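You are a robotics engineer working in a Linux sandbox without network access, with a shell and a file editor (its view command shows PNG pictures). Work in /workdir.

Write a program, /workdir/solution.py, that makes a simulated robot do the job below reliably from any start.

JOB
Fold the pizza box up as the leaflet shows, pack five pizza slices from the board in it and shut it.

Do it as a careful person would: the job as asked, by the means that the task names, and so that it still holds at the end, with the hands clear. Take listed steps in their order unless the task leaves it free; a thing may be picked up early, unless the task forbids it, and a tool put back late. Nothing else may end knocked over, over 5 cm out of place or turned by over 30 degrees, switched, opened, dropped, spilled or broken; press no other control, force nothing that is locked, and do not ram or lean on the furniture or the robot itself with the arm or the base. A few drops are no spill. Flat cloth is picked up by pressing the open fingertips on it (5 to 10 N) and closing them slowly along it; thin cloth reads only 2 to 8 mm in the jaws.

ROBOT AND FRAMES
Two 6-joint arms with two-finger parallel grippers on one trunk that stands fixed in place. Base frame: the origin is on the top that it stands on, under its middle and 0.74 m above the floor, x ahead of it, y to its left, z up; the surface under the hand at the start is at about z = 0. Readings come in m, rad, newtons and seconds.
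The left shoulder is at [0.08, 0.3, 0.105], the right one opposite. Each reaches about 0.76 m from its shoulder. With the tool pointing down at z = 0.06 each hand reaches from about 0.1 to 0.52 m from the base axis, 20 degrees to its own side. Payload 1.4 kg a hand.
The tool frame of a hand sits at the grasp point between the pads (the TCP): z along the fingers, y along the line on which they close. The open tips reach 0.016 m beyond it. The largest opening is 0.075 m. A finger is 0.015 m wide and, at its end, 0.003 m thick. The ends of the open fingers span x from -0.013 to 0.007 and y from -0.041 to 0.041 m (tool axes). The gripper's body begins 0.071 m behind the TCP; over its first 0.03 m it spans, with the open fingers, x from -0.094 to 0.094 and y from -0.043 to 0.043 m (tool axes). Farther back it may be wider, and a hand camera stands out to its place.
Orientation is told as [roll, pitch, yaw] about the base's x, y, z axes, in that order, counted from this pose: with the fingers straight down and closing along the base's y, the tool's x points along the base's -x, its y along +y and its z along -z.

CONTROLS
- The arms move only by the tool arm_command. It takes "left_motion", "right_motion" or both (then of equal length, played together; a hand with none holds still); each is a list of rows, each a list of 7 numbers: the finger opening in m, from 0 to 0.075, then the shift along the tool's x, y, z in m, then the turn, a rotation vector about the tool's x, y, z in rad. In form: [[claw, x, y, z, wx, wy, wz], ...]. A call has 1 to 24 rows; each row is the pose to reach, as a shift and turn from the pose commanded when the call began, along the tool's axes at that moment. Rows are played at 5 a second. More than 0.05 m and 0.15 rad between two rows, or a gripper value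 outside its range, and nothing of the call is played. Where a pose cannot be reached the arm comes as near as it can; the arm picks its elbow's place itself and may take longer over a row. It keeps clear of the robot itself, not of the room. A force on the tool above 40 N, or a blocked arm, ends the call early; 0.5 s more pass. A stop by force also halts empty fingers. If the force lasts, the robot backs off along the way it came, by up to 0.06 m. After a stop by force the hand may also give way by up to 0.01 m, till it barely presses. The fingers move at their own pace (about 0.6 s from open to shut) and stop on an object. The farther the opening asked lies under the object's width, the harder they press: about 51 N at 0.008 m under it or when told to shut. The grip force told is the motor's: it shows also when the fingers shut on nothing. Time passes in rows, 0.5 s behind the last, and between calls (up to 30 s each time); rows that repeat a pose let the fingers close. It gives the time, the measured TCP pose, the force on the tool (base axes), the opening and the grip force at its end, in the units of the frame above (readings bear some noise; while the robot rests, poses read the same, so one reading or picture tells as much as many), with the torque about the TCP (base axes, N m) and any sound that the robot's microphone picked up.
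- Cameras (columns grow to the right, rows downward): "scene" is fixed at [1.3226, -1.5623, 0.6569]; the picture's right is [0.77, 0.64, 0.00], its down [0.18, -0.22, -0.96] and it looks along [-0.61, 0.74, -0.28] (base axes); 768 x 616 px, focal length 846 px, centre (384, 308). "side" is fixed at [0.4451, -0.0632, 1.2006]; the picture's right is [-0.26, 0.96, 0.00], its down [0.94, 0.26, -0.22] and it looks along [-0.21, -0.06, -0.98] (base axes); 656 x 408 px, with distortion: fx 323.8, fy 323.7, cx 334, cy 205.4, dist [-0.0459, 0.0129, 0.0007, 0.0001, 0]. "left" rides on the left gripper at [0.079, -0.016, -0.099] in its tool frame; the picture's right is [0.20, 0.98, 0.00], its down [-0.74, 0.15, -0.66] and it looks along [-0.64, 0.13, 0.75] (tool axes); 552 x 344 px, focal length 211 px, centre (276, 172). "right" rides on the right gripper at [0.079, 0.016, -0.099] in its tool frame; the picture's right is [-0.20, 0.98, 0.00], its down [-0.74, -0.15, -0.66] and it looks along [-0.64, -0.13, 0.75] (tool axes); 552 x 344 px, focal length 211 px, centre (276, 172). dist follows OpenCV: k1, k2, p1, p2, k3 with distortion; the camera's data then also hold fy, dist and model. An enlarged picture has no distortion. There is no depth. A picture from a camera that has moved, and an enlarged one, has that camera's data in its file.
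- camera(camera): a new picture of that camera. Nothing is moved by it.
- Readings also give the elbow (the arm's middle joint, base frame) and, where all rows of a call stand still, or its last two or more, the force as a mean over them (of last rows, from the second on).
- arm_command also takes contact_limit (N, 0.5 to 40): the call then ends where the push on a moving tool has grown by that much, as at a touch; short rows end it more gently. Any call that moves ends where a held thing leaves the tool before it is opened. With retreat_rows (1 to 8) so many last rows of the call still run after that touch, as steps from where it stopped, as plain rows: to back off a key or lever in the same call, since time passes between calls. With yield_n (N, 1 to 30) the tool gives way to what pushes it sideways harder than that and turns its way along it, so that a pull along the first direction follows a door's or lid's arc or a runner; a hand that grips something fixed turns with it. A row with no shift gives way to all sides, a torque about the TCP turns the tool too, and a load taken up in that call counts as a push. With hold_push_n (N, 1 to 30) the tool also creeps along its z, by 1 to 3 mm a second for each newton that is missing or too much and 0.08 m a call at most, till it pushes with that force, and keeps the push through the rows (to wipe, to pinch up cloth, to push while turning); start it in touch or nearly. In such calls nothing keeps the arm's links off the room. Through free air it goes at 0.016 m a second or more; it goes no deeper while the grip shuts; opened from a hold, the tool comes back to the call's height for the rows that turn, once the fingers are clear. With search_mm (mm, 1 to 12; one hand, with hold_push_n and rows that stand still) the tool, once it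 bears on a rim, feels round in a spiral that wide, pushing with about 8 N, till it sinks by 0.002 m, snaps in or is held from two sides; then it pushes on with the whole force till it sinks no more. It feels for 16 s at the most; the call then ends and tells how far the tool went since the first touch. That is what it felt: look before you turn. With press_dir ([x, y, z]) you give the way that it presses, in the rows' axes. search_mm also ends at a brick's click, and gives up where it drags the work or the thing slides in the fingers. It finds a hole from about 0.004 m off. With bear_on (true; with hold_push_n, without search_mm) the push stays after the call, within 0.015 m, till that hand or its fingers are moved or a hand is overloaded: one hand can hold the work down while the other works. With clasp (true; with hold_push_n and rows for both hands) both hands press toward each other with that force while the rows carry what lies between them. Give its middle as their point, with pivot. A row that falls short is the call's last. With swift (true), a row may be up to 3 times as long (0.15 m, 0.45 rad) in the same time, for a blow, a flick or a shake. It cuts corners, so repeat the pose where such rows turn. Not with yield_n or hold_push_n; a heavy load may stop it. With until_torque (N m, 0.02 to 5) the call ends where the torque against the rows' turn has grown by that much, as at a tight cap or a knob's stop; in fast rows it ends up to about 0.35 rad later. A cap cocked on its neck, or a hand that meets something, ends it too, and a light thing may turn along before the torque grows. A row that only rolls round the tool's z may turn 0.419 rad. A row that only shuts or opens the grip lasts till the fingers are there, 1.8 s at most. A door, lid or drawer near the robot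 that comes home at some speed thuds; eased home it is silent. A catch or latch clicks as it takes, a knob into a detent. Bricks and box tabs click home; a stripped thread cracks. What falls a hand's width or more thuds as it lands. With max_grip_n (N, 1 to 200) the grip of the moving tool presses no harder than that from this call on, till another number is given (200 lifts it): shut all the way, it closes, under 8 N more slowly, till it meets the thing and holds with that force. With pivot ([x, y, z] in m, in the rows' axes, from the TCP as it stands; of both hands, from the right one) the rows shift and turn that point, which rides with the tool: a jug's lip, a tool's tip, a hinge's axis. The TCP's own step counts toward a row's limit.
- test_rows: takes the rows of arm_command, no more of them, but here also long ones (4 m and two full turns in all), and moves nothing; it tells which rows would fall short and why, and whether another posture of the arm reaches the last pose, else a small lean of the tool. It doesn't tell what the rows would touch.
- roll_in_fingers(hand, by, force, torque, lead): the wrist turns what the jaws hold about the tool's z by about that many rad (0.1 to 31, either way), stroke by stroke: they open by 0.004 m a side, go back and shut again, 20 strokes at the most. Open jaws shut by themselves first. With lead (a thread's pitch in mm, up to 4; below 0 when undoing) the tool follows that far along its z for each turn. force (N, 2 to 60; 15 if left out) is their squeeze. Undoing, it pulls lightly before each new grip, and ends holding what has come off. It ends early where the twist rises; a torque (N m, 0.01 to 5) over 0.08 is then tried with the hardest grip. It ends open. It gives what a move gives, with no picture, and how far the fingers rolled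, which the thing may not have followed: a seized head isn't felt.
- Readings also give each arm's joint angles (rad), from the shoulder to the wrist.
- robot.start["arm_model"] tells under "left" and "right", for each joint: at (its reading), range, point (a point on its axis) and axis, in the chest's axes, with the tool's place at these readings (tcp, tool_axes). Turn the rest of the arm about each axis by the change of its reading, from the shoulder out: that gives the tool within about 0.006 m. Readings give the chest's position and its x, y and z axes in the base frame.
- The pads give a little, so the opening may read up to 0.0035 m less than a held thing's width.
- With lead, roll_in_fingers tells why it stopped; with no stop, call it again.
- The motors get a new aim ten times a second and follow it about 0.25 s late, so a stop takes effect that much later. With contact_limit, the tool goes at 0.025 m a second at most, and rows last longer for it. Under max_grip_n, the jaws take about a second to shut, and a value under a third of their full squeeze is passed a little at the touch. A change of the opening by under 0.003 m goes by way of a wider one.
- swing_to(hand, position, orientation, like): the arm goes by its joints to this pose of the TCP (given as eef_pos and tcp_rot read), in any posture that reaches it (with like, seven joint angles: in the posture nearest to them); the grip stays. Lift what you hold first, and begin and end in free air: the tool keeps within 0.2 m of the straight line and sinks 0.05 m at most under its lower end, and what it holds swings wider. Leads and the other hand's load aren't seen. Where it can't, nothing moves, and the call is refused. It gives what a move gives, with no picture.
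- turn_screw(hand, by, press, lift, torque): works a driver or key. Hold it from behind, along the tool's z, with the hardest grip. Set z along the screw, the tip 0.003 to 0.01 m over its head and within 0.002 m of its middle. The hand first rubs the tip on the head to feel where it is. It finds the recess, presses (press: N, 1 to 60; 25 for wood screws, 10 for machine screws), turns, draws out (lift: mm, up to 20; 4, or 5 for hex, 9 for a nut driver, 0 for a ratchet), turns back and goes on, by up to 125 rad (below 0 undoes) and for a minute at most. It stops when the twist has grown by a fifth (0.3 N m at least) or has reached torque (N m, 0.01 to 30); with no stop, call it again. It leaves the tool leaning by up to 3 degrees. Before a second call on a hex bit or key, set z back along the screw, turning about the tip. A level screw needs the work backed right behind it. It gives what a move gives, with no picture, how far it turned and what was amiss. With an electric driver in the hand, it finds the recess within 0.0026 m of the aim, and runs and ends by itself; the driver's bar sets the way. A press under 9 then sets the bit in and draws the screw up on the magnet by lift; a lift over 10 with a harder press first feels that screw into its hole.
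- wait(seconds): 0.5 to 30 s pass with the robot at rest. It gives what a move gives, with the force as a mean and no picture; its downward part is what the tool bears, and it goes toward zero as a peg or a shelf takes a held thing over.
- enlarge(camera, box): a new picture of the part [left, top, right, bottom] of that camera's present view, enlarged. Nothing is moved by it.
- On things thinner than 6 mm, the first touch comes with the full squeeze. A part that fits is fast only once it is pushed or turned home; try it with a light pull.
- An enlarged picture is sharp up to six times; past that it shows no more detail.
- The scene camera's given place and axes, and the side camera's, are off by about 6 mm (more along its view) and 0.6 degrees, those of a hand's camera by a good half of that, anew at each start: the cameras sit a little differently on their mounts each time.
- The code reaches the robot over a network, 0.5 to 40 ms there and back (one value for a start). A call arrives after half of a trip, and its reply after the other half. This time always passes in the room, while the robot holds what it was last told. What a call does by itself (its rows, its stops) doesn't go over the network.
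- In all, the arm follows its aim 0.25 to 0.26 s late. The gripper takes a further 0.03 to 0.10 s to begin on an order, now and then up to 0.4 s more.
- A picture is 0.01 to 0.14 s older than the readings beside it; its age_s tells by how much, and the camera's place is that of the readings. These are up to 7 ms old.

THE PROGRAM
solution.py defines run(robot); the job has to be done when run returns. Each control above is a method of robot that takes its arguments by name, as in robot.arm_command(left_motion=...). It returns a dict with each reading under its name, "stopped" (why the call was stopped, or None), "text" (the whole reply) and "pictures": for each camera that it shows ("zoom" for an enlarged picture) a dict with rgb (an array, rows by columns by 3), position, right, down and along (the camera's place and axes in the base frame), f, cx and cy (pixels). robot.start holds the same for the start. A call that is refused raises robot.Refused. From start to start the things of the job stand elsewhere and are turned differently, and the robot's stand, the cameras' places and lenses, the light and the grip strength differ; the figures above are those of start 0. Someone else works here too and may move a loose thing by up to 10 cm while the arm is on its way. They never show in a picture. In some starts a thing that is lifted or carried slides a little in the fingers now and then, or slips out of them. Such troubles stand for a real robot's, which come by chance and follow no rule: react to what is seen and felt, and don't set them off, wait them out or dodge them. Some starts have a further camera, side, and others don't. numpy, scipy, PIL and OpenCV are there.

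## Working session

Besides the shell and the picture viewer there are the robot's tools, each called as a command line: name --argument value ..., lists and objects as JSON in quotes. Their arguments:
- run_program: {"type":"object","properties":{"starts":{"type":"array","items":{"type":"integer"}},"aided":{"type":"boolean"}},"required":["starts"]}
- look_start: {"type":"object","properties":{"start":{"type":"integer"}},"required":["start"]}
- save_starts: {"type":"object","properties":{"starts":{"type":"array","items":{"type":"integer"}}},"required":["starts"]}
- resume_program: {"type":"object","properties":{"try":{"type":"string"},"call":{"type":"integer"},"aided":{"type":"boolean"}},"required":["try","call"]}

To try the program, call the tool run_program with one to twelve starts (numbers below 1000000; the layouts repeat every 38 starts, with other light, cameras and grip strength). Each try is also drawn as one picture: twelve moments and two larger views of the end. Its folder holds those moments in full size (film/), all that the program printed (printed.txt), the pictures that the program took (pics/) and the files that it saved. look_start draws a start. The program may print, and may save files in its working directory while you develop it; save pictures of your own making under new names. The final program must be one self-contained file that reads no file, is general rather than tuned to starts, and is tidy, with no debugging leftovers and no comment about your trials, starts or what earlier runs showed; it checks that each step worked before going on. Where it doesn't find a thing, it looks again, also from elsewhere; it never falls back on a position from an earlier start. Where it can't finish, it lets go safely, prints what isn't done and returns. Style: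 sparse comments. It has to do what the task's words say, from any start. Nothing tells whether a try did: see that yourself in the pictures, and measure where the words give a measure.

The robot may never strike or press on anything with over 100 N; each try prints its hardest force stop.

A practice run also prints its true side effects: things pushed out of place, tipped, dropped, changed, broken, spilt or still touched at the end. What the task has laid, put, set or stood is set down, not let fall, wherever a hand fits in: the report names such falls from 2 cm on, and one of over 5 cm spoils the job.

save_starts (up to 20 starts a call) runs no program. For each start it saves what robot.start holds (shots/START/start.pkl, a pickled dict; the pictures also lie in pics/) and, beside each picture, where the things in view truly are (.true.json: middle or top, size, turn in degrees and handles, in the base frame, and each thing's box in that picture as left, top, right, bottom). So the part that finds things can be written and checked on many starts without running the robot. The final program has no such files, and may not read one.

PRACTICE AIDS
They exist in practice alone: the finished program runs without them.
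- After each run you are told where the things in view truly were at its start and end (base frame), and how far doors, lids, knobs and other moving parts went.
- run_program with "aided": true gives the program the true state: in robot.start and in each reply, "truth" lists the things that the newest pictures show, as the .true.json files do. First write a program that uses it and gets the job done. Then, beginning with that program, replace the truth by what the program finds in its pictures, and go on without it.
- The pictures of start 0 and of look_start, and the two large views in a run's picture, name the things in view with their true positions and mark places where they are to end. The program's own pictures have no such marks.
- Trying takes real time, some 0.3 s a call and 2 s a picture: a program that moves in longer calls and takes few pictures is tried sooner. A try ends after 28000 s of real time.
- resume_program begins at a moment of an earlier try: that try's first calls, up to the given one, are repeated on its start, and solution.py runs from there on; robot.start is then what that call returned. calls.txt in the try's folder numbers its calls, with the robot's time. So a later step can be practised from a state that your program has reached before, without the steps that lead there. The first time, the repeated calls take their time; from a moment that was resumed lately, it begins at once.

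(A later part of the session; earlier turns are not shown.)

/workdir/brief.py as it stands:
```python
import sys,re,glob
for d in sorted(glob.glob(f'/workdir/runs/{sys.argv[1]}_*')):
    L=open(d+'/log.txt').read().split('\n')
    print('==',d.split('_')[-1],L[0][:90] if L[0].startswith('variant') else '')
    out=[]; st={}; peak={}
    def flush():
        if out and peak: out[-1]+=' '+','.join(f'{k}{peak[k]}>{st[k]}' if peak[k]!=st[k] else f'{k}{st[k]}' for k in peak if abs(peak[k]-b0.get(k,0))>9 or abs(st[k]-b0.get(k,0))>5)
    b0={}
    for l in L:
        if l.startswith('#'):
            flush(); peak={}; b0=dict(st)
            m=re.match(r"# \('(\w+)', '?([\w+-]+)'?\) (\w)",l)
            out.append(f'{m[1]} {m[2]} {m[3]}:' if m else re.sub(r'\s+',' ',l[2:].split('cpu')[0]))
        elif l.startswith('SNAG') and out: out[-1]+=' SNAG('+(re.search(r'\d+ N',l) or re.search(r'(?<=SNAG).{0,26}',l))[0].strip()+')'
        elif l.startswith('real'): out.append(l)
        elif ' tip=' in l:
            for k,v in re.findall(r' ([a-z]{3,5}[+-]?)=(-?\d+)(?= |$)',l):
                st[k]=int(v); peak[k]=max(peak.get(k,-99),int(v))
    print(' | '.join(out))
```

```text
truly, at the start (base frame, m): pizza box middle [0.254, 0.164, 0.002], turned 95.0 degrees; pizza slice middle [0.116, 0.543, 0.022], turned 65.0 degrees; pizza box inside top [0.253, 0.164, 0.003], turned 95.0 degrees; pizza slice middle [0.242, 0.465, 0.022], turned 71.0 degrees; pizza slice middle [0.297, 0.609, 0.022], turned 70.0 degrees; pizza slice middle [0.149, 0.62, 0.022], turned 72.0 degrees; pizza slice middle [0.272, 0.536, 0.022], turned 67.0 degrees; board middle [0.203, 0.563, 0.006], turned 69.0 degrees; pizza box right back ear middle [0.139, 0.306, 0.002], turned to 0.0 degrees (shut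 90.0, open 0.0); pizza box right lid wing middle [0.038, 0.287, 0.002], turned to 0.0 degrees (shut 90.0, open 0.0); pizza box left front ear middle [0.371, 0.022, 0.002], turned to -0.0 degrees (shut 90.0, open 0.0); pizza box left side middle [0.267, 0.013, 0.002], turned to 0.0 degrees (shut 90.0, open 0.0); pizza box right side middle [0.242, 0.314, 0.002], turned to 0.0 degrees (shut 90.0, open 0.0); pizza box left back ear middle [0.164, 0.005, 0.002], turned to 0.0 degrees (shut 90.0, open 0.0); pizza box right front ear middle [0.347, 0.323, 0.002], turned to -0.0 degrees (shut 90.0, open 0.0)
truly, at the end (base frame, m): pizza box middle [0.228, -0.068, 0.002], turned 24.0 degrees; pizza slice middle [0.116, 0.543, 0.022], turned 65.0 degrees; pizza box inside top [0.227, -0.066, 0.003], turned 24.0 degrees; pizza slice middle [0.242, 0.465, 0.022], turned 71.0 degrees; pizza slice middle [0.297, 0.609, 0.022], turned 70.0 degrees; pizza slice middle [0.149, 0.62, 0.022], turned 72.0 degrees; pizza slice middle [0.272, 0.536, 0.022], turned 67.0 degrees; pizza box right side middle [0.345, -0.015, 0.026], turned to 87.4 degrees (shut 90.0, open 0.0); pizza box right back ear middle [0.289, 0.042, 0.027], turned to 90.3 degrees (shut 90.0, open 0.0); pizza box left front ear middle [0.166, -0.19, 0.032], turned to 68.4 degrees (shut 90.0, open 0.0); pizza box front wall middle [0.271, -0.162, 0.004], turned to 6.8 degrees (shut 90.0, open 0.0); pizza box left side middle [0.107, -0.122, 0.025], turned to 74.8 degrees (shut 90.0, open 0.0); pizza box wall top middle [0.282, -0.187, 0.009], turned to 20.9 degrees (shut 90.0, open 0.0); pizza box inner wall middle [0.291, -0.208, 0.023], turned to 3.8 degrees (shut 90.0, open 0.0); pizza box right front ear middle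 [0.362, -0.111, 0.027], turned to 51.7 degrees (shut 90.0, open 0.0); pizza box back wall middle [0.186, 0.027, 0.002], turned to 0.0 degrees (shut 90.0, open 0.0)
truly, parts that move: pizza box right back ear turns from 90 (shut) to 0 (open) degrees: 0 at the start, -140 to 172 on the way, 90.3 at the end; pizza box right lid wing turns from 90 (shut) to 0 (open) degrees: 0 at the start, 0 to 0.3 on the way, 0.2 at the end; pizza box left front ear turns from 90 (shut) to 0 (open) degrees: -0 at the start, -7.2 to 155.1 on the way, 68.4 at the end; pizza box left side turns from 90 (shut) to 0 (open) degrees: 0 at the start, 0 to 139.6 on the way, 74.8 at the end; pizza box right side turns from 90 (shut) to 0 (open) degrees: 0 at the start, 0 to 136.8 on the way, 87.4 at the end; pizza box left back ear turns from 90 (shut) to 0 (open) degrees: 0 at the start, -7.4 to 6 on the way, -1 at the end; pizza box right front ear turns from 90 (shut) to 0 (open) degrees: -0 at the start, -3 to 97.8 on the way, 51.7 at the end; pizza box front wall turns from 90 (shut) to 0 (open) degrees: -0 at the start, -6.8 to 43.4 on the way, 6.8 at the end

start 14: the program ran to its end; ended at 559 s after 325 calls; force stops 0; side effects: pizza box left side is still touched; picture: runs/043_start14/film.png
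truly, at the start (base frame, m): pizza box middle [0.262, 0.204, 0.002], turned 96.0 degrees; pizza slice middle [0.276, 0.615, 0.022], turned 96.0 degrees; pizza box inside top [0.261, 0.204, 0.003], turned 96.0 degrees; pizza slice middle [0.287, 0.538, 0.022], turned 93.0 degrees; pizza slice middle [0.291, 0.461, 0.022], turned 97.0 degrees; pizza slice middle [0.139, 0.559, 0.022], turned 98.0 degrees; pizza slice middle [0.144, 0.476, 0.022], turned 91.0 degrees; pizza box inner wall middle [0.42, 0.222, 0.002], turned to -0.0 degrees (shut 90.0, open 0.0); pizza box wall top middle [0.393, 0.219, 0.002], turned to -0.0 degrees (shut 90.0, open 0.0); pizza box front wall middle [0.365, 0.216, 0.002], turned to -0.0 degrees (shut 90.0, open 0.0); pizza box right front ear middle [0.35, 0.366, 0.002], turned to -0.0 degrees (shut 90.0, open 0.0); pizza box right side middle [0.245, 0.354, 0.002], turned to 0.0 degrees (shut 90.0, open 0.0); pizza box left front ear middle [0.383, 0.066, 0.002], turned to -0.0 degrees (shut 90.0, open 0.0); pizza box right back ear middle [0.143, 0.343, 0.002], turned to 0.0 degrees (shut 90.0, open 0.0); pizza box back wall middle [0.159, 0.192, 0.002], turned to -0.0 degrees (shut 90.0, open 0.0); pizza box left side middle [0.279, 0.054, 0.002], turned to 0.0 degrees (shut 90.0, open 0.0)
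truly, at the end (base frame, m): pizza box middle [0.299, 0.061, 0.002], turned 159.0 degrees; pizza slice middle [0.276, 0.615, 0.022], turned 96.0 degrees; pizza box inside top [0.299, 0.059, 0.003], turned 159.0 degrees; pizza slice middle [0.287, 0.538, 0.022], turned 93.0 degrees; pizza slice middle [0.291, 0.461, 0.022], turned 97.0 degrees; pizza slice middle [0.139, 0.559, 0.022], turned 98.0 degrees; pizza slice middle [0.144, 0.476, 0.022], turned 91.0 degrees; pizza box left side middle [0.418, 0.014, 0.026], turned to 87.5 degrees (shut 90.0, open 0.0); pizza box left back ear middle [0.364, -0.047, 0.027], turned to 88.9 degrees (shut 90.0, open 0.0); pizza box right front ear middle [0.199, 0.213, 0.012], turned to -0.0 degrees (shut 90.0, open 0.0); pizza box front wall middle [0.337, 0.157, 0.003], turned to 3.9 degrees (shut 90.0, open 0.0); pizza box wall top middle [0.347, 0.183, 0.007], turned to 28.9 degrees (shut 90.0, open 0.0); pizza box inner wall middle [0.355, 0.204, 0.022], turned to 2.4 degrees (shut 90.0, open 0.0); pizza box right side middle [0.161, 0.115, 0.012], turned to 25.9 degrees (shut 90.0, open 0.0); pizza box left front ear middle [0.441, 0.113, 0.027], turned to 30.7 degrees (shut 90.0, open 0.0); pizza box back wall middle [0.261, -0.036, 0.002], turned to 0.0 degrees (shut 90.0, open 0.0)
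truly, parts that move: pizza box inner wall turns from 90 (shut) to 0 (open) degrees: -0 at the start, -0 to 9.4 on the way, 2.4 at the end; pizza box wall top turns from 90 (shut) to 0 (open) degrees: -0 at the start, -0.1 to 57.7 on the way, 28.9 at the end; pizza box front wall turns from 90 (shut) to 0 (open) degrees: -0 at the start, -0.2 to 21.4 on the way, 3.9 at the end; pizza box right front ear turns from 90 (shut) to 0 (open) degrees: -0 at the start, -0 to 0.1 on the way, -0 at the end; pizza box right side turns from 90 (shut) to 0 (open) degrees: 0 at the start, 0 to 62.3 on the way, 25.9 at the end; pizza box left front ear turns from 90 (shut) to 0 (open) degrees: -0 at the start, -4.7 to 65 on the way, 30.7 at the end; pizza box right back ear turns from 90 (shut) to 0 (open) degrees: 0 at the start, 0 to 0.1 on the way, 0 at the end; pizza box back wall turns from 90 (shut) to 0 (open) degrees: -0 at the start, -1.2 to 0.2 on the way, 0 at the end

start 0: the program ran to its end; ended at 576 s after 332 calls; force stops 0; side effects: pizza board was pushed out of place; pizza box right side is still touched; picture: runs/043_start0/film.png
truly, at the start (base frame, m): pizza box middle [0.256, -0.2, 0.002], turned 87.0 degrees; pizza slice middle [0.381, 0.085, 0.022], turned -90.0 degrees; pizza box inside top [0.254, -0.2, 0.003], turned 87.0 degrees; pizza slice middle [0.243, 0.202, 0.022], turned -91.0 degrees; pizza slice middle [0.387, 0.168, 0.022], turned -97.0 degrees; pizza slice middle [0.237, 0.125, 0.022], turned -95.0 degrees; pizza slice middle [0.237, 0.048, 0.022], turned -92.0 degrees; pizza box left front ear middle [0.354, -0.355, 0.002], turned to -0.0 degrees (shut 90.0, open 0.0); pizza box inner wall middle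 [0.415, -0.207, 0.002], turned to -0.0 degrees (shut 90.0, open 0.0); pizza box wall top middle [0.387, -0.206, 0.002], turned to -0.0 degrees (shut 90.0, open 0.0); pizza box front wall middle [0.359, -0.205, 0.002], turned to -0.0 degrees (shut 90.0, open 0.0); pizza box left side middle [0.249, -0.351, 0.002], turned to 0.0 degrees (shut 90.0, open 0.0); board middle [0.312, 0.122, 0.006], turned -93.0 degrees; pizza box right front ear middle [0.367, -0.054, 0.002], turned to -0.0 degrees (shut 90.0, open 0.0); pizza box left back ear middle [0.146, -0.346, 0.002], turned to 0.0 degrees (shut 90.0, open 0.0); pizza box back wall middle [0.152, -0.195, 0.002], turned to -0.0 degrees (shut 90.0, open 0.0)
truly, at the end (base frame, m): pizza box middle [0.248, -0.061, 0.002], turned 37.0 degrees; pizza slice middle [0.457, 0.325, 0.022], turned -52.0 degrees; pizza box inside top [0.247, -0.06, 0.003], turned 37.0 degrees; pizza slice middle [0.276, 0.33, 0.022], turned -52.0 degrees; pizza slice middle [0.41, 0.394, 0.022], turned -58.0 degrees; pizza slice middle [0.319, 0.267, 0.022], turned -56.0 degrees; pizza slice middle [0.368, 0.207, 0.022], turned -53.0 degrees; pizza box right side middle [0.35, 0.016, 0.026], turned to 87.3 degrees (shut 90.0, open 0.0); pizza box right back ear middle [0.286, 0.098, 0.026], turned to 2.7 degrees (shut 90.0, open 0.0); pizza box left front ear middle [0.212, -0.195, 0.035], turned to 71.9 degrees (shut 90.0, open 0.0); pizza box front wall middle [0.311, -0.144, 0.002], turned to 1.4 degrees (shut 90.0, open 0.0); pizza box wall top middle [0.328, -0.165, 0.005], turned to 26.3 degrees (shut 90.0, open 0.0); pizza box left side middle [0.14, -0.143, 0.024], turned to 67.4 degrees (shut 90.0, open 0.0); pizza box inner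 wall middle [0.341, -0.183, 0.021], turned to 8.9 degrees (shut 90.0, open 0.0); pizza box right front ear middle [0.403, -0.072, 0.027], turned to 23.3 degrees (shut 90.0, open 0.0); pizza box back wall middle [0.186, 0.022, 0.002], turned to 0.1 degrees (shut 90.0, open 0.0)
truly, parts that move: pizza box left front ear turns from 90 (shut) to 0 (open) degrees: -0 at the start, -1.4 to 152 on the way, 71.9 at the end; pizza box inner wall turns from 90 (shut) to 0 (open) degrees: -0 at the start, -0 to 18 on the way, 8.9 at the end; pizza box wall top turns from 90 (shut) to 0 (open) degrees: -0 at the start, -0.2 to 50.8 on the way, 26.3 at the end; pizza box front wall turns from 90 (shut) to 0 (open) degrees: -0 at the start, -4 to 23.6 on the way, 1.4 at the end; pizza box left side turns from 90 (shut) to 0 (open) degrees: 0 at the start, 0 to 125.7 on the way, 67.4 at the end; pizza box right front ear turns from 90 (shut) to 0 (open) degrees: -0 at the start, -10 to 49.9 on the way, 23.3 at the end; pizza box left back ear turns from 90 (shut) to 0 (open) degrees: 0 at the start, -21.2 to 166.5 on the way, 85.9 at the end; pizza box back wall turns from 90 (shut) to 0 (open) degrees: -0 at the start, -1.1 to 2.5 on the way, 0.1 at the end

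start 4: the program ran to its end; ended at 576 s after 362 calls; force stops 0; side effects: pizza board was pushed out of place; pizza box left side is still touched; picture: runs/043_start4/film.png
truly, at the start (base frame, m): pizza box middle [0.302, -0.263, 0.002], turned 119.0 degrees; pizza slice middle [0.269, 0.187, 0.022], turned 6.0 degrees; pizza box inside top [0.3, -0.264, 0.003], turned 119.0 degrees; pizza slice middle [0.186, 0.185, 0.022], turned -1.0 degrees; pizza slice middle [0.243, 0.04, 0.022], turned 1.0 degrees; pizza slice middle [0.166, 0.038, 0.022], turned 5.0 degrees; pizza slice middle [0.32, 0.047, 0.022], turned 4.0 degrees; pizza box left front ear middle [0.466, -0.345, 0.002], turned to -0.0 degrees (shut 90.0, open 0.0); pizza box front wall middle [0.393, -0.213, 0.002], turned to -0.0 degrees (shut 90.0, open 0.0); pizza box wall top middle [0.417, -0.2, 0.002], turned to -0.0 degrees (shut 90.0, open 0.0); pizza box left side middle [0.374, -0.395, 0.002], turned to 0.0 degrees (shut 90.0, open 0.0); pizza box inner wall middle [0.441, -0.187, 0.002], turned to -0.0 degrees (shut 90.0, open 0.0); pizza box left back ear middle [0.283, -0.445, 0.002], turned to 0.0 degrees (shut 90.0, open 0.0); pizza box back wall middle [0.21, -0.312, 0.002], turned to -0.0 degrees (shut 90.0, open 0.0); pizza box right front ear middle [0.321, -0.08, 0.002], turned to -0.0 degrees (shut 90.0, open 0.0); board middle [0.24, 0.115, 0.006], turned 3.0 degrees
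truly, at the end (base frame, m): pizza box middle [0.268, -0.188, 0.002], turned 6.0 degrees; pizza slice middle [0.286, 0.374, 0.022], turned 14.0 degrees; pizza box inside top [0.268, -0.186, 0.003], turned 6.0 degrees; pizza slice middle [0.204, 0.359, 0.022], turned 7.0 degrees; pizza slice middle [0.282, 0.225, 0.022], turned 9.0 degrees; pizza slice middle [0.206, 0.211, 0.022], turned 13.0 degrees; pizza slice middle [0.356, 0.243, 0.022], turned 12.0 degrees; pizza box left side middle [0.141, -0.2, 0.026], turned to 87.5 degrees (shut 90.0, open 0.0); pizza box left back ear middle [0.131, -0.097, 0.026], turned to 0.4 degrees (shut 90.0, open 0.0); pizza box right front ear middle [0.414, -0.279, 0.024], turned to 1.0 degrees (shut 90.0, open 0.0); pizza box front wall middle [0.278, -0.291, 0.002], turned to 0.2 degrees (shut 90.0, open 0.0); pizza box right side middle [0.405, -0.174, 0.024], turned to 64.3 degrees (shut 90.0, open 0.0); pizza box wall top middle [0.281, -0.319, 0.002], turned to 5.0 degrees (shut 90.0, open 0.0); pizza box inner wall middle [0.283, -0.338, 0.02], turned to 41.1 degrees (shut 90.0, open 0.0); pizza box left front ear middle [0.153, -0.304, 0.026], turned to 3.2 degrees (shut 90.0, open 0.0); pizza box back wall middle [0.258, -0.084, 0.002], turned to 0.0 degrees (shut 90.0, open 0.0)
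truly, parts that move: pizza box left front ear turns from 90 (shut) to 0 (open) degrees: -0 at the start, -9.6 to 16.6 on the way, 3.2 at the end; pizza box front wall turns from 90 (shut) to 0 (open) degrees: -0 at the start, -4 to 2.5 on the way, 0.2 at the end; pizza box wall top turns from 90 (shut) to 0 (open) degrees: -0 at the start, -0.1 to 19.9 on the way, 5 at the end; pizza box left side turns from 90 (shut) to 0 (open) degrees: 0 at the start, 0 to 140.4 on the way, 87.5 at the end; pizza box inner wall turns from 90 (shut) to 0 (open) degrees: -0 at the start, -0 to 75.6 on the way, 41.1 at the end; pizza box left back ear turns from 90 (shut) to 0 (open) degrees: 0 at the start, -9.8 to 10.3 on the way, 0.4 at the end; pizza box back wall turns from 90 (shut) to 0 (open) degrees: -0 at the start, -2.9 to 4 on the way, 0 at the end; pizza box right front ear turns from 90 (shut) to 0 (open) degrees: -0 at the start, -17.2 to 10.6 on the way, 1 at the end

start 7: the program ran to its end; ended at 428 s after 254 calls; force stops 0; side effects: pizza board was pushed out of place; pizza box front is still touched; picture: runs/043_start7/film.png
truly, at the start (base frame, m): pizza box middle [0.348, -0.143, 0.002], turned 82.0 degrees; pizza slice middle [0.326, 0.349, 0.022], turned -136.0 degrees; pizza box inside top [0.346, -0.143, 0.003], turned 82.0 degrees; pizza slice middle [0.267, 0.299, 0.022], turned -140.0 degrees; pizza slice middle [0.403, 0.222, 0.022], turned -142.0 degrees; pizza slice middle [0.213, 0.244, 0.022], turned -137.0 degrees; pizza slice middle [0.34, 0.168, 0.022], turned -135.0 degrees; pizza box left front ear middle [0.432, -0.306, 0.002], turned to -0.0 degrees (shut 90.0, open 0.0); pizza box left side middle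 [0.328, -0.293, 0.002], turned to 0.0 degrees (shut 90.0, open 0.0); board middle [0.317, 0.243, 0.006], turned -138.0 degrees; pizza box front wall middle [0.451, -0.156, 0.002], turned to -0.0 degrees (shut 90.0, open 0.0); pizza box wall top middle [0.478, -0.16, 0.002], turned to -0.0 degrees (shut 90.0, open 0.0); pizza box inner wall middle [0.505, -0.164, 0.002], turned to -0.0 degrees (shut 90.0, open 0.0); pizza box left back ear middle [0.226, -0.279, 0.002], turned to 0.0 degrees (shut 90.0, open 0.0); pizza box back wall middle [0.245, -0.129, 0.002], turned to -0.0 degrees (shut 90.0, open 0.0); pizza box left lid wing middle [0.126, -0.255, 0.002], turned to 0.0 degrees (shut 90.0, open 0.0)
truly, at the end (base frame, m): pizza box middle [0.228, -0.09, 0.002], turned -140.0 degrees; pizza slice middle [0.304, 0.401, 0.022], turned -158.0 degrees; pizza box inside top [0.229, -0.091, 0.003], turned -140.0 degrees; pizza slice middle [0.231, 0.377, 0.022], turned -162.0 degrees; pizza slice middle [0.328, 0.255, 0.022], turned -164.0 degrees; pizza slice middle [0.16, 0.347, 0.022], turned -159.0 degrees; pizza slice middle [0.25, 0.228, 0.022], turned -157.0 degrees; pizza box inner wall middle [0.125, 0.031, 0.002], turned to 0.4 degrees (shut 90.0, open 0.0); pizza box wall top middle [0.143, 0.011, 0.002], turned to -0.0 degrees (shut 90.0, open 0.0); pizza box front wall middle [0.161, -0.011, 0.002], turned to -0.0 degrees (shut 90.0, open 0.0); pizza box right front ear middle [0.063, -0.092, 0.026], turned to 7.5 degrees (shut 90.0, open 0.0); board middle [0.257, 0.307, 0.006], turned -160.0 degrees; pizza box left front ear middle [0.257, 0.038, 0.033], turned to 83.3 degrees (shut 90.0, open 0.0); pizza box right side middle [0.128, -0.174, 0.026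], turned to 79.5 degrees (shut 90.0, open 0.0); pizza box left side middle [0.329, -0.004, 0.025], turned to 74.5 degrees (shut 90.0, open 0.0); pizza box back wall middle [0.295, -0.169, 0.002], turned to 0.0 degrees (shut 90.0, open 0.0)
truly, parts that move: pizza box left front ear turns from 90 (shut) to 0 (open) degrees: -0 at the start, -2.2 to 152.9 on the way, 83.3 at the end; pizza box left side turns from 90 (shut) to 0 (open) degrees: 0 at the start, 0 to 136.2 on the way, 74.5 at the end; pizza box front wall turns from 90 (shut) to 0 (open) degrees: -0 at the start, -5.6 to 0.7 on the way, -0 at the end; pizza box wall top turns from 90 (shut) to 0 (open) degrees: -0 at the start, -0.3 to 2.3 on the way, -0 at the end; pizza box inner wall turns from 90 (shut) to 0 (open) degrees: -0 at the start, -0 to 2 on the way, 0.4 at the end; pizza box left back ear turns from 90 (shut) to 0 (open) degrees: 0 at the start, -2.2 to 169.7 on the way, 91.3 at the end; pizza box back wall turns from 90 (shut) to 0 (open) degrees: -0 at the start, -0.9 to 1.4 on the way, 0 at the end; pizza box left lid wing turns from 90 (shut) to 0 (open) degrees: 0 at the start, 0 to 0.3 on the way, 0.3 at the end

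start 15: the program ran to its end; ended at 589 s after 342 calls; force stops 3, the hardest at 41 N; side effects: pizza box left side is still touched; picture: runs/043_start15/film.png
truly, at the start (base frame, m): pizza box middle [0.339, -0.239, 0.002], turned 78.0 degrees; pizza slice middle [0.331, 0.037, 0.022], turned 4.0 degrees; pizza box inside top [0.337, -0.239, 0.003], turned 78.0 degrees; pizza slice middle [0.407, 0.049, 0.022], turned 7.0 degrees; pizza slice middle [0.254, 0.03, 0.022], turned 8.0 degrees; pizza slice middle [0.265, 0.178, 0.022], turned 2.0 degrees; pizza slice middle [0.348, 0.185, 0.022], turned 9.0 degrees; pizza box front wall middle [0.441, -0.261, 0.002], turned to -0.0 degrees (shut 90.0, open 0.0); pizza box wall top middle [0.468, -0.266, 0.002], turned to 0.0 degrees (shut 90.0, open 0.0); pizza box inner wall middle [0.494, -0.272, 0.002], turned to 0.0 degrees (shut 90.0, open 0.0); pizza box left front ear middle [0.41, -0.409, 0.002], turned to -0.0 degrees (shut 90.0, open 0.0); pizza box left side middle [0.308, -0.387, 0.002], turned to 0.0 degrees (shut 90.0, open 0.0); pizza box back wall middle [0.237, -0.218, 0.002], turned to 0.0 degrees (shut 90.0, open 0.0); board middle [0.323, 0.111, 0.006], turned 6.0 degrees; pizza box right front ear middle [0.473, -0.113, 0.002], turned to -0.0 degrees (shut 90.0, open 0.0); pizza box left back ear middle [0.207, -0.365, 0.002], turned to 0.0 degrees (shut 90.0, open 0.0)
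truly, at the end (base frame, m): pizza box middle [0.426, -0.192, 0.004], turned -60.0 degrees; pizza slice middle [0.329, 0.043, 0.022], turned 3.0 degrees; pizza box inside top [0.428, -0.191, 0.005], turned -60.0 degrees; pizza slice middle [0.405, 0.055, 0.022], turned 6.0 degrees; pizza slice middle [0.252, 0.038, 0.022], turned 7.0 degrees; pizza slice middle [0.265, 0.186, 0.022], turned 2.0 degrees; pizza slice middle [0.348, 0.192, 0.022], turned 8.0 degrees; pizza box left side middle [0.363, -0.081, 0.029], turned to 86.2 degrees (shut 90.0, open 0.0); pizza box inner wall middle [0.351, -0.236, 0.06], turned to 72.0 degrees (shut 90.0, open 0.0); pizza box wall top middle [0.332, -0.247, 0.048], turned to 32.5 degrees (shut 90.0, open 0.0); pizza box left back ear middle [0.442, -0.067, 0.029], turned to 90.6 degrees (shut 90.0, open 0.0); pizza box front wall middle [0.345, -0.239, 0.025], turned to 51.7 degrees (shut 90.0, open 0.0); pizza box left front ear middle [0.31, -0.145, 0.032], turned to 86.2 degrees (shut 90.0, open 0.0); pizza box right front ear middle [0.43, -0.339, 0.042], turned to 101.2 degrees (shut 90.0, open 0.0); pizza box right side middle [0.499, -0.319, 0.018], turned to 36.4 degrees (shut 90.0, open 0.0); pizza box back wall middle [0.516, -0.141, 0.002], turned to 0.6 degrees (shut 90.0, open 0.0)
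truly, parts that move: pizza box front wall turns from 90 (shut) to 0 (open) degrees: -0 at the start, -5.4 to 91.3 on the way, 51.7 at the end; pizza box wall top turns from 90 (shut) to 0 (open) degrees: 0 at the start, -3 to 59.6 on the way, 32.5 at the end; pizza box inner wall turns from 90 (shut) to 0 (open) degrees: 0 at the start, 0 to 120.8 on the way, 72 at the end; pizza box left front ear turns from 90 (shut) to 0 (open) degrees: -0 at the start, -8.5 to 152.5 on the way, 86.2 at the end; pizza box left side turns from 90 (shut) to 0 (open) degrees: 0 at the start, 0 to 140.2 on the way, 86.2 at the end; pizza box back wall turns from 90 (shut) to 0 (open) degrees: 0 at the start, -1.3 to 1.4 on the way, 0.6 at the end; pizza box right front ear turns from 90 (shut) to 0 (open) degrees: -0 at the start, -15.1 to 157.9 on the way, 101.2 at the end; pizza box left back ear turns from 90 (shut) to 0 (open) degrees: 0 at the start, -8.7 to 169 on the way, 90.6 at the end

start 2: the program ran to its end; ended at 446 s after 238 calls; force stops 0; side effects: none; picture: runs/043_start2/film.png
truly, at the start (base frame, m): pizza box middle [0.431, -0.309, 0.002], turned 103.0 degrees; pizza slice middle [0.482, 0.127, 0.022], turned 144.0 degrees; pizza box inside top [0.43, -0.309, 0.003], turned 103.0 degrees; pizza slice middle [0.423, 0.175, 0.022], turned 140.0 degrees; pizza slice middle [0.372, 0.028, 0.022], turned 138.0 degrees; pizza slice middle [0.359, 0.219, 0.022], turned 143.0 degrees; pizza slice middle [0.307, 0.08, 0.022], turned 145.0 degrees; pizza box back wall middle [0.33, -0.331, 0.002], turned to -0.0 degrees (shut 90.0, open 0.0); pizza box right side middle [0.398, -0.161, 0.002], turned to 0.0 degrees (shut 90.0,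 open 0.0); pizza box front wall middle [0.533, -0.286, 0.002], turned to -0.0 degrees (shut 90.0, open 0.0); pizza box right back ear middle [0.298, -0.184, 0.002], turned to 0.0 degrees (shut 90.0, open 0.0); pizza box wall top middle [0.56, -0.28, 0.002], turned to -0.0 degrees (shut 90.0, open 0.0); board middle [0.377, 0.116, 0.006], turned 142.0 degrees; pizza box lid middle [0.234, -0.353, 0.002], turned to 0.0 degrees (shut 90.0, open 0.0); pizza box left side middle [0.464, -0.456, 0.002], turned to 0.0 degrees (shut 90.0, open 0.0); pizza box left back ear middle [0.364, -0.479, 0.002], turned to 0.0 degrees (shut 90.0, open 0.0)
truly, at the end (base frame, m): pizza box middle [0.343, -0.339, 0.002], turned 174.0 degrees; pizza slice middle [0.482, 0.127, 0.022], turned 144.0 degrees; pizza box inside top [0.343, -0.341, 0.003], turned 174.0 degrees; pizza slice middle [0.423, 0.175, 0.022], turned 140.0 degrees; pizza slice middle [0.372, 0.028, 0.022], turned 138.0 degrees; pizza slice middle [0.359, 0.219, 0.022], turned 143.0 degrees; pizza slice middle [0.307, 0.08, 0.022], turned 145.0 degrees; pizza box inner wall middle [0.358, -0.188, 0.022], turned to 1.8 degrees (shut 90.0, open 0.0); pizza box front wall middle [0.354, -0.236, 0.002], turned to 0.8 degrees (shut 90.0, open 0.0); pizza box wall top middle [0.356, -0.209, 0.004], turned to 37.4 degrees (shut 90.0, open 0.0); pizza box left side middle [0.473, -0.352, 0.026], turned to 81.5 degrees (shut 90.0, open 0.0); pizza box back wall middle [0.333, -0.442, 0.002], turned to 0.0 degrees (shut 90.0, open 0.0); pizza box right front ear middle [0.247, -0.247, 0.032], turned to 77.8 degrees (shut 90.0, open 0.0); pizza box right back ear middle [0.231, -0.402, 0.032], turned to 92.9 degrees (shut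 90.0, open 0.0); pizza box right side middle [0.211, -0.326, 0.025], turned to 76.0 degrees (shut 90.0, open 0.0); pizza box left front ear middle [0.482, -0.248, 0.026], turned to 1.3 degrees (shut 90.0, open 0.0)
truly, parts that move: pizza box back wall turns from 90 (shut) to 0 (open) degrees: -0 at the start, -1.9 to 0.2 on the way, 0 at the end; pizza box right side turns from 90 (shut) to 0 (open) degrees: 0 at the start, 0 to 138.2 on the way, 76 at the end; pizza box front wall turns from 90 (shut) to 0 (open) degrees: -0 at the start, -1.1 to 0.9 on the way, 0.8 at the end; pizza box right back ear turns from 90 (shut) to 0 (open) degrees: 0 at the start, -5.3 to 172 on the way, 92.9 at the end; pizza box wall top turns from 90 (shut) to 0 (open) degrees: -0 at the start, -0.3 to 49.2 on the way, 37.4 at the end; pizza box lid turns from 90 (shut) to 0 (open) degrees: 0 at the start, -0.2 to 0.3 on the way, 0.1 at the end; pizza box left side turns from 90 (shut) to 0 (open) degrees: 0 at the start, 0 to 142.8 on the way, 81.5 at the end; pizza box left back ear turns from 90 (shut) to 0 (open) degrees: 0 at the start, -14 to 18.4 on the way, 5.1 at the end

start 12: the program ran to its end; ended at 309 s after 179 calls; force stops 3, the hardest at 40 N; side effects: none; picture: runs/043_start12/film.png
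truly, at the start (base frame, m): pizza box middle [0.427, -0.24, 0.002], turned 89.0 degrees; pizza slice middle [0.306, 0.034, 0.022], turned 25.0 degrees; pizza box inside top [0.425, -0.239, 0.003], turned 89.0 degrees; pizza slice middle [0.273, 0.179, 0.022], turned 19.0 degrees; pizza slice middle [0.35, 0.21, 0.022], turned 26.0 degrees; pizza slice middle [0.377, 0.063, 0.022], turned 21.0 degrees; pizza slice middle [0.446, 0.097, 0.022], turned 24.0 degrees; pizza box back wall middle [0.323, -0.238, 0.002], turned to -0.0 degrees (shut 90.0, open 0.0); pizza box left side middle [0.425, -0.391, 0.002], turned to 0.0 degrees (shut 90.0, open 0.0); pizza box left back ear middle [0.321, -0.389, 0.002], turned to 0.0 degrees (shut 90.0, open 0.0); pizza box front wall middle [0.531, -0.241, 0.002], turned to -0.0 degrees (shut 90.0, open 0.0); pizza box left front ear middle [0.529, -0.392, 0.002], turned to 0.0 degrees (shut 90.0, open 0.0); pizza box wall top middle [0.559, -0.242, 0.002], turned to -0.0 degrees (shut 90.0, open 0.0); board middle [0.347, 0.132, 0.006], turned 23.0 degrees; pizza box lid middle [0.225, -0.236, 0.002], turned to 0.0 degrees (shut 90.0, open 0.0); pizza box inner wall middle [0.586, -0.242, 0.002], turned to -0.0 degrees (shut 90.0, open 0.0)
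truly, at the end (base frame, m): pizza box middle [0.439, -0.222, 0.002], turned 101.0 degrees; pizza slice middle [0.306, 0.034, 0.022], turned 25.0 degrees; pizza box inside top [0.438, -0.222, 0.003], turned 101.0 degrees; pizza slice middle [0.273, 0.179, 0.022], turned 19.0 degrees; pizza slice middle [0.35, 0.21, 0.022], turned 26.0 degrees; pizza slice middle [0.377, 0.063, 0.022], turned 21.0 degrees; pizza slice middle [0.446, 0.097, 0.022], turned 24.0 degrees; pizza box right side middle [0.41, -0.079, 0.017], turned to 37.7 degrees (shut 90.0, open 0.0); pizza box right front ear middle [0.513, -0.058, 0.017], turned to 0.1 degrees (shut 90.0, open 0.0); pizza box right back ear middle [0.309, -0.099, 0.016], turned to -0.5 degrees (shut 90.0, open 0.0); board middle [0.347, 0.132, 0.006], turned 23.0 degrees; pizza box front wall middle [0.541, -0.201, 0.002], turned to 0.6 degrees (shut 90.0, open 0.0); pizza box back wall middle [0.338, -0.242, 0.002], turned to -0.0 degrees (shut 90.0, open 0.0); pizza box wall top middle [0.568, -0.196, 0.002], turned to 0.2 degrees (shut 90.0, open 0.0); pizza box inner wall middle [0.595, -0.19, 0.003], turned to 0.1 degrees (shut 90.0, open 0.0); pizza box right lid wing middle [0.21, -0.124, 0.002], turned to 0.1 degrees (shut 90.0, open 0.0)
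truly, parts that move: pizza box back wall turns from 90 (shut) to 0 (open) degrees: -0 at the start, -1.5 to 0.1 on the way, -0 at the end; pizza box left side turns from 90 (shut) to 0 (open) degrees: 0 at the start, 0 to 136.5 on the way, 76.1 at the end; pizza box left back ear turns from 90 (shut) to 0 (open) degrees: 0 at the start, -5.8 to 10.4 on the way, 4.2 at the end; pizza box front wall turns from 90 (shut) to 0 (open) degrees: -0 at the start, -0 to 0.6 on the way, 0.6 at the end; pizza box left front ear turns from 90 (shut) to 0 (open) degrees: 0 at the start, -5.8 to 0.3 on the way, -0.2 at the end; pizza box wall top turns from 90 (shut) to 0 (open) degrees: -0 at the start, -0.1 to 0.2 on the way, 0.2 at the end; pizza box lid turns from 90 (shut) to 0 (open) degrees: 0 at the start, -0.2 to 1.1 on the way, 0 at the end; pizza box inner wall turns from 90 (shut) to 0 (open) degrees: -0 at the start, -0 to 0.1 on the way, 0.1 at the end

start 17: the program ran to its end; ended at 710 s after 395 calls; force stops 1, the hardest at 40 N; side effects: pizza board was pushed out of place; pizza box right side is still touched; picture: runs/043_start17/film.png
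truly, at the start (base frame, m): pizza box middle [0.322, -0.333, 0.002], turned 74.0 degrees; pizza slice middle [0.271, 0.13, 0.022], turned -99.0 degrees; pizza box inside top [0.321, -0.332, 0.003], turned 74.0 degrees; pizza slice middle [0.283, 0.206, 0.022], turned -95.0 degrees; pizza slice middle [0.424, 0.161, 0.022], turned -101.0 degrees; pizza slice middle [0.412, 0.079, 0.022], turned -94.0 degrees; pizza slice middle [0.266, 0.053, 0.022], turned -96.0 degrees; pizza box front wall middle [0.422, -0.361, 0.002], turned to -0.0 degrees (shut 90.0, open 0.0); pizza box wall top middle [0.449, -0.368, 0.002], turned to -0.0 degrees (shut 90.0, open 0.0); pizza box right front ear middle [0.464, -0.216, 0.002], turned to -0.0 degrees (shut 90.0, open 0.0); pizza box inner wall middle [0.475, -0.376, 0.002], turned to -0.0 degrees (shut 90.0, open 0.0); pizza box right side middle [0.363, -0.187, 0.002], turned to 0.0 degrees (shut 90.0, open 0.0); board middle [0.346, 0.12, 0.006], turned -97.0 degrees; pizza box back wall middle [0.222, -0.304, 0.002], turned to -0.0 degrees (shut 90.0, open 0.0); pizza box right back ear middle [0.264, -0.159, 0.002], turned to 0.0 degrees (shut 90.0, open 0.0); pizza box left front ear middle [0.382, -0.506, 0.002], turned to -0.0 degrees (shut 90.0, open 0.0)
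truly, at the end (base frame, m): pizza box middle [0.255, -0.134, 0.002], turned 35.0 degrees; pizza slice middle [0.396, 0.253, 0.022], turned -125.0 degrees; pizza box inside top [0.254, -0.133, 0.003], turned 35.0 degrees; pizza slice middle [0.439, 0.316, 0.022], turned -121.0 degrees; pizza slice middle [0.547, 0.214, 0.022], turned -127.0 degrees; pizza slice middle [0.5, 0.146, 0.022], turned -120.0 degrees; pizza slice middle [0.357, 0.186, 0.022], turned -122.0 degrees; pizza box right side middle [0.359, -0.061, 0.026], turned to 87.3 degrees (shut 90.0, open 0.0); pizza box right back ear middle [0.288, 0.006, 0.027], turned to 43.6 degrees (shut 90.0, open 0.0); pizza box left front ear middle [0.215, -0.258, 0.032], turned to 85.2 degrees (shut 90.0, open 0.0); pizza box front wall middle [0.314, -0.219, 0.002], turned to 0.3 degrees (shut 90.0, open 0.0); pizza box left side middle [0.147, -0.211, 0.026], turned to 77.0 degrees (shut 90.0, open 0.0); pizza box wall top middle [0.33, -0.242, 0.004], turned to 31.7 degrees (shut 90.0, open 0.0); pizza box inner wall middle [0.343, -0.26, 0.019], turned to 4.3 degrees (shut 90.0, open 0.0); pizza box right front ear middle [0.419, -0.147, 0.026], turned to 1.2 degrees (shut 90.0, open 0.0); pizza box back wall middle [0.195, -0.05, 0.002], turned to -0.2 degrees (shut 90.0, open 0.0)
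truly, parts that move: pizza box front wall turns from 90 (shut) to 0 (open) degrees: -0 at the start, -6.6 to 2.4 on the way, 0.3 at the end; pizza box wall top turns from 90 (shut) to 0 (open) degrees: -0 at the start, -0.4 to 61.5 on the way, 31.7 at the end; pizza box right front ear turns from 90 (shut) to 0 (open) degrees: -0 at the start, -18.5 to 1.7 on the way, 1.2 at the end; pizza box inner wall turns from 90 (shut) to 0 (open) degrees: -0 at the start, -0 to 15.3 on the way, 4.3 at the end; pizza box right side turns from 90 (shut) to 0 (open) degrees: 0 at the start, 0 to 144.9 on the way, 87.3 at the end; pizza box back wall turns from 90 (shut) to 0 (open) degrees: -0 at the start, -0.8 to 7.2 on the way, -0.2 at the end; pizza box right back ear turns from 90 (shut) to 0 (open) degrees: 0 at the start, -18.7 to 84 on the way, 43.6 at the end; pizza box left front ear turns from 90 (shut) to 0 (open) degrees: -0 at the start, -10.1 to 155.7 on the way, 85.2 at the end
```

```bash
cd /workdir; python3 brief.py 043
```

```text
== start0 variant 8 {} /workdir/runs/043_start0
pry side+ r: | pry side- r:  | pry side- r: side-54>30 | pry side+ r:  | pry side+ r: side+61>31 | press side+ r: side+95>53 | press side+ r: side+141>78 | press side- r: side-77>33 | press side- r: side-126>68 | tuck ear- r: ear-34>14,side-96>74 | tuck ear- r: ear-152>83,heel--17,side-89>74 | tuck ear+ l: side-71>68,ear+10>4,side+104>78 | tuck ear+ l: ear+50>22,side+90>78 | tuck heel+ l: heel+11>3,side+104>78 | tuck heel+ l: side+102>78,ear+16,side-87 | drag right [346.6 17.6 19.5]  side-76 | tuck heel- r: side-90,heel-166>86 | drag right [253.7 -93.6 -59.4]  side-68 | pry inner r: rim16 | pry inner r: ear+22,inner18>8,rim51>28 | raise front r: front18>3,inner18>9,rim49>28 | raise front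 r: front20>6,rim51>28 | raise front r: front21>7,rim47>28 | raise front r: front24>8,rim45>28 | lock front r: front1,side+87,ear-72 | lock front r: | real 1150 sim 576 cpu 74
== start1 variant 2 {'wing': (70, 155), 'flap': (66, 145), 'ear': (66, 150), 'rate': 4.5, 'late': 5}
pry side+ r: side+24 | pry side- r: SNAG(40 N) | pry side- r: SNAG(40 N) | pry side- r: SNAG(40 N) side-20 | pry side- r: side-98>48 | press side- r: side-136>73 | press side- r: side-140>90 | drag right [ 312.5 -171.2 124.3]  side-80 | press side+ r: side+46>18,side-89 | drag right [ 323.2 -178.9 42.4]  side-80 | pry side+ r: side+90>43 | press side+ r: side+141>76 | tuck ear+ l: ear+19>6,side+104>76 | tuck ear+ l: ear+85>47,side+87>77 | tuck heel- r: heel-99>54 | tuck heel- r: heel-94>54,side-92>80 | tuck ear- r: ear-144>78,side-90 | drag right [ 293.5 -183.1 126.1]  side-80 | tuck heel+ r: heel+169>91,side+90>76 | pry inner r: rim15 | pry inner r: inner10>1,rim55>27 | raise front l: ear+53,front34>13,rim49>27,side+63 | raise front l: front31>14,rim43>27 | raise front l: ear+58,front42>19,rim38>27 | raise front l: ear+78>52,front70>30,side-88 | drag right [291. -89.3 103.6]   | drag right [272.6 -93.4 104.6]  ear-78,side-80 | lock front l: ear-89,side-89,ear+116>90,front91,inner110>92,rim97>89,side+89 | pry flap r: flap18 | pry flap r: flap132>66 | pry wing- r: wing-23 | pry wing- r: SNAG(43 N) wing-51 | press wing- r: wing-145>78 | drag right [406.3 -82.8 65.7]  | drag left [445.4 -62.4 46.3]  | pry wing+ r: wing+24 | press wing+ r: wing+52>24 | pry wing+ r: wing+127>62 | press wing+ r: wing+138>74 | press flap r: flap122>66 | drag left [425.3 -61.5 70.2]  | drag right [365. -80.2 119.5]  | raise lid r: wing+90>74,lid56>0 | raise lid r: lid60>0,wing+90>74 | raise lid r: lid60>0,wing+91>74 | raise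 lid r: lid64>0,wing+91>75 | press flap r: lid26>21,flap135>74 | pack0 slice l:  | pack1 slice l: | pack2 slice l: | pack3 slice r: SNAG(stopped in row 4 (right h) | pack3 slice r: | pack4 slice l: | drag left [328.4 -80.6 118.6]  | shut lid r: | real 2264 sim 1111 cpu 147
== start11 variant 7 {'side': (78, 172), 'heel': (84, 175), 'stay': 60, 'side_view': 1, 'grip': 19} /
pry side- l: side-30 | pry side+ l:  | pry side+ l: SNAG(40 N) | pry side+ l: side+61>31 | press side- l: side-87>44 | press side- l: side-140>76 | press side+ l: side+89>47 | press side+ l: side+137>74 | tuck ear+ l: ear+22>8,side+101>74 | tuck ear+ l: ear+98>53,side+94>87 | tuck heel- r: heel+10,side+76>72,side-105>78 | tuck heel- r: side-105>76 | tuck ear- r: ear-23>8,heel+18>16,side-108>77 | tuck ear- r: ear-155>84,side-89,heel+8 | drag left [293.9 149.5 66.6]  side-76 | tuck heel+ l: heel+-99,side+92>83,side-90 | drag left [299.7 178.5 72.3]   | drag left [298.4 163.2 71. ]  side-76 | tuck heel+ r: heel+172>92,side+89>73 | pry inner l: rim16,side+89 | drag left [289.8 -64.2 -22.1]  side+75,side-89 | drag right [ 275.1 -125.3 -61.2]  side-76 | raise front r: front35>13,rim36>17,side+66 | raise front r: front37>17,rim42>20 | raise front r: SNAG(40 N) front32>18,rim34>23 | raise front r: front43>20,rim36>22,ear+60 | lock front r: ear+51,front8,side+87,ear-78>70 | lock front r: | real 1263 sim 613 cpu 95
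== start12 variant 4 {} /workdir/runs/043_start12
pry side- r: SNAG(40 N) | pry side+ r: side+26 | pry side- r:  | pry side- r: SNAG(40 N) | pry side- r: side-66>33 | press side- r: side-136>76 | press side+ r: SNAG(40 N) | press side+ r: side+74>38 | tuck heel- r: heel-10>3,side-104>76 | tuck heel- r: side-105>76 | tuck heel+ l: | tuck heel+ l: SNAG(no wall in the fingers) SNAG(no wall in the fingers) SNAG(no wall in the fingers) SNAG(no wall in the fingers) | real 577 sim 309 cpu 55
== start14 variant 6 {'wing': (70, 155), 'flap': (66, 145), 'ear': (66, 150), 'rate': 4.5, 'late': 5}
pry side+ l: side+8 | pry side+ l: side+56>31 | pry side- l: | pry side- l: side-26 | press side- l: side-133>73 | press side- l: side-138>90 | drag left [285.9 109.7 59.4]  side-79 | press side+ l: side+62>25 | press side+ l: side+51>26 | tuck ear+ l: | tuck ear+ l: | tuck heel+ l: | tuck heel+ l: | tuck heel- r: heel-97>55,side-94>79 | tuck heel- r: heel-170>90,side-89>79 | tuck ear- l: | tuck ear- l: ear-65>32,side-92 | pry inner l: rim16 | pry inner l: rim58>29 | raise front l: side-79>64,front21>5,rim54>29 | raise front l: front21>7,rim51>29 | raise front l: front21>8,rim50>29 | raise front l: front21>8,rim45>29 | lock front l: side-88 | lock front l: | real 1061 sim 559 cpu 62
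== start15 variant 5 {'wing': (60, 135), 'flap': (55, 125), 'side': (78, 176), 'side_view': 1, 'nip':
pry side+ r: SNAG(40 N)  | pry side- r:  | pry side- r: side-59>29 | pry side+ r: side+50>31 | press side+ r: side+138>74 | press side+ r: side+143>82 | press side- r: side-83>43 | press side- r: side-140>76 | tuck ear- r: ear-25>10,side-105>76 | tuck ear- r: ear-152>83,side-89>75 | tuck heel+ l: heel+14>3,side+97>82 | tuck heel+ l: heel+19>6,side+96>82 | tuck ear+ r: side+102>82 | tuck ear+ r: side+104>82,side-88 | drag right [ 269.8 -251.2 81.9]  side+88,side-76 | tuck heel- r: side+82,heel-169>91,side-88>75 | pry inner r: inner17,side+68 | raise front l: ear+37,front34>12,inner40>18,rim15>3,side+34 | raise front l: ear+54>28,front51>23,inner31>20 | raise front l: ear+72>40,front70>34,side-89 | drag right [ 408.1 -194.3 -150. ]  side-77 | lock front r: SNAG(41 N) side-88>78,ear+134>87,ear-110>89,front91>87,inner47>8,rim53>-3 | lock front r: | real 1211 sim 589 cpu 72
== start17 variant 1 {'wing': (60, 135), 'flap': (55, 125), 'side': (78, 176), 'side_view': 1, 'nip':
pry side+ r:  | pry side+ r: side+57>33 | pry side- r:  | pry side- r: side-52>31 | press side+ r: side+139>74 | press side+ r: side+145>82 | press side- r: side-92>46 | press side- r: side-141>77 | tuck ear- r: ear-31>13,side-104>78 | tuck ear- r: ear-156>85,side-89>74 | tuck heel+ l: heel+17>5,side+97>90 | drag right [ 245.1 -131.7 -56.3]  side+82 | tuck ear+ r: SNAG(no free path) | tuck ear+ r: side-83,ear+1,side+105>89 | drag right [252.2 -98.9 -51.7]  side+82,heel--63,side-90 | drag right [ 270.5 -131.3 -68.3]  side-83,side+90 | drag right [ 264.3 -149.5 -65.6]  side+82 | tuck heel+ l: heel--47>-57,heel+84>44,side+89 | drag right [264.6 -48.5 -24. ]  side+83 | tuck heel- r: side-92>77,heel-93>36 | tuck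 heel- r: heel-170>89,side-89>76 | pry inner r: rim17,side+89 | drag right [ 224.7 -154. -59.7]  side+83 | raise front r: inner15>4,rim61>28 | raise front r: rim62>30 | raise front r: SNAG(40 N) rim59>31 | raise front r: rim61>32,side+90 | drag right [ 259.7 -130.5 -52.5]  side+83 | lock front r: ear-95>85 | lock front r: | real 1486 sim 710 cpu 124
== start2 variant 10 {'wing': (70, 155), 'flap': (66, 145), 'ear': (66, 150), 'rate': 4.5, 'late': 5
pry side+ r: side+20 | pry side+ r: side+102>50 | pry side- r: side-28 | press side+ r: side+138>75 | press side- r: side-137>74 | press side- r: side-143>82 | tuck heel- r: heel-18>6,side-96>82 | press side+ r: side+138>91 | drag right [ 351.3 -305.4 86.9]  side+80 | tuck heel+ r: heel+172>94 | tuck heel- r: side-114>82 | tuck ear- r:  | tuck ear- r: side-107>89 | drag right [ 349.6 -311.5 87.5]  side-82 | tuck ear+ r: ear+143>78,side+88>76 | pry inner r: rim12 | pry inner r: inner12>1,rim49>22 | raise front l:  | raise front l:  | raise front l:  | raise front l: SNAG(no place for the box) | real 803 sim 446 cpu 59
== start4 variant 9 {'wing': (60, 135), 'flap': (55, 125), 'side': (78, 176), 'side_view': 1, 'nip':
pry side+ r:  | pry side+ r: side+64>31 | pry side- r: | pry side- r: | pry side- r: side-26 | press side+ r: side+127>68 | press side+ r: side+144>81 | press side- r: side-136>74 | press side- r: side-140>80 | tuck heel- r: heel-10>0,side-112>80 | tuck ear- r: ear-14>-1,side-107>80 | tuck heel- r: side-108>81 | tuck ear- r: ear-17>3,side-107>81 | tuck ear+ l: ear+11>1,side+105>81 | tuck ear+ l: side+108>81,side-89 | drag right [ 315.3 -182.9 -75.7]  side-80 | tuck heel+ r: side+103>81 | tuck heel+ r: side+100>81 | pry inner r: inner14,side-65 | pry inner r: inner46>25 | raise front r: inner70>33,rim20>4,side+64 |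 raise front r: inner76>37,rim19>5 | raise front r: | raise front r:  | lock front r: side-87 | lock front r: | real 1141 sim 576 cpu 63
== start5 variant 11 {'side': (78, 172), 'heel': (84, 175), 'stay': 60, 'side_view': 1, 'grip': 19} 
pry side- l:  | pry side- l: side-57>29 | pry side+ l: side+10 | pry side+ l: side+60>36 | press side- l: side-134>72 | press side- l: side-132>77 | press side+ l: side+139>74 | press side+ l: side+139>80 | tuck ear+ l: ear+24>9,side+102>80 | tuck ear+ l: ear+150>85,side+90>78 | tuck ear- r: ear-46>26,side-92>77 | tuck ear- r: ear-158>93,side-90 | drag left [229.1 110.8 52.4]  side-77 | tuck heel- r: side+84,heel-96>53,side-92>77 | tuck heel- r: heel-172>92,side-88>75 | tuck heel+ l: heel+-80,side+92>91 | drag left [ 165.3 54.1 -142. ]  side+85 | tuck heel+ r: heel+172>92 | drag left [244.7 71.6 46.9]  side+80 | pry inner l: rim16 | raise front l: front35>12,rim36>17 | raise front l: front37>17,rim40>19 | raise front l: front40>19,rim32>19 | raise front l: front66>32 | lock front l: side-88,ear+98>85,front91>52,inner114>68,rim83>44,ear-103>90 | lock front l: | real 1335 sim 644 cpu 94
== start6 variant 3 {'side': (78, 172), 'heel': (84, 175), 'stay': 60, 'side_view': 1, 'grip': 19} /
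pry side+ l: SNAG(40 N) | pry side- l: SNAG(40 N) | pry side+ l: side+28 | pry side- l: side-7 | pry side- l: side-14 | pry side- l: | pry side- l: | press side+ l: side+74>30 | press side+ l: side+87>47 | pry side- l: | pry side- l: | real 432 sim 208 cpu 16
== start7 variant 0 {} /workdir/runs/043_start7
pry side+ r:  | pry side+ r: side+59>33 | pry side- r: side-17 | pry side- r: side-86>41 | press side- r: side-136>73 | press side- r: side-124>75 | press side+ r: side+140>75 | tuck ear- r: ear-102>56 | press side+ r: side+139>80 | tuck ear- r: ear-153>84,side-89>74 | tuck heel+ l: heel+12>0,side+99>80 | tuck ear+ l: ear+13>2,side+108>80 | tuck heel+ l: heel+14>0,side+103>81 | tuck ear+ l: ear+21>7,side+107>80,side-89 | drag right [227.4 -94.7 130.7]  side-75 | tuck heel- r: SNAG(no free path) | tuck heel- r: heel-170>91,side-88>74 | pry inner r: SNAG(out of reach) | pry inner r: SNAG(out of reach) | pry inner r: SNAG(out of reach) | pry inner r: SNAG(out of reach) | pry inner r: SNAG(out of reach) | pry inner r: SNAG(out of reach) | real 852 sim 428 cpu 65
```

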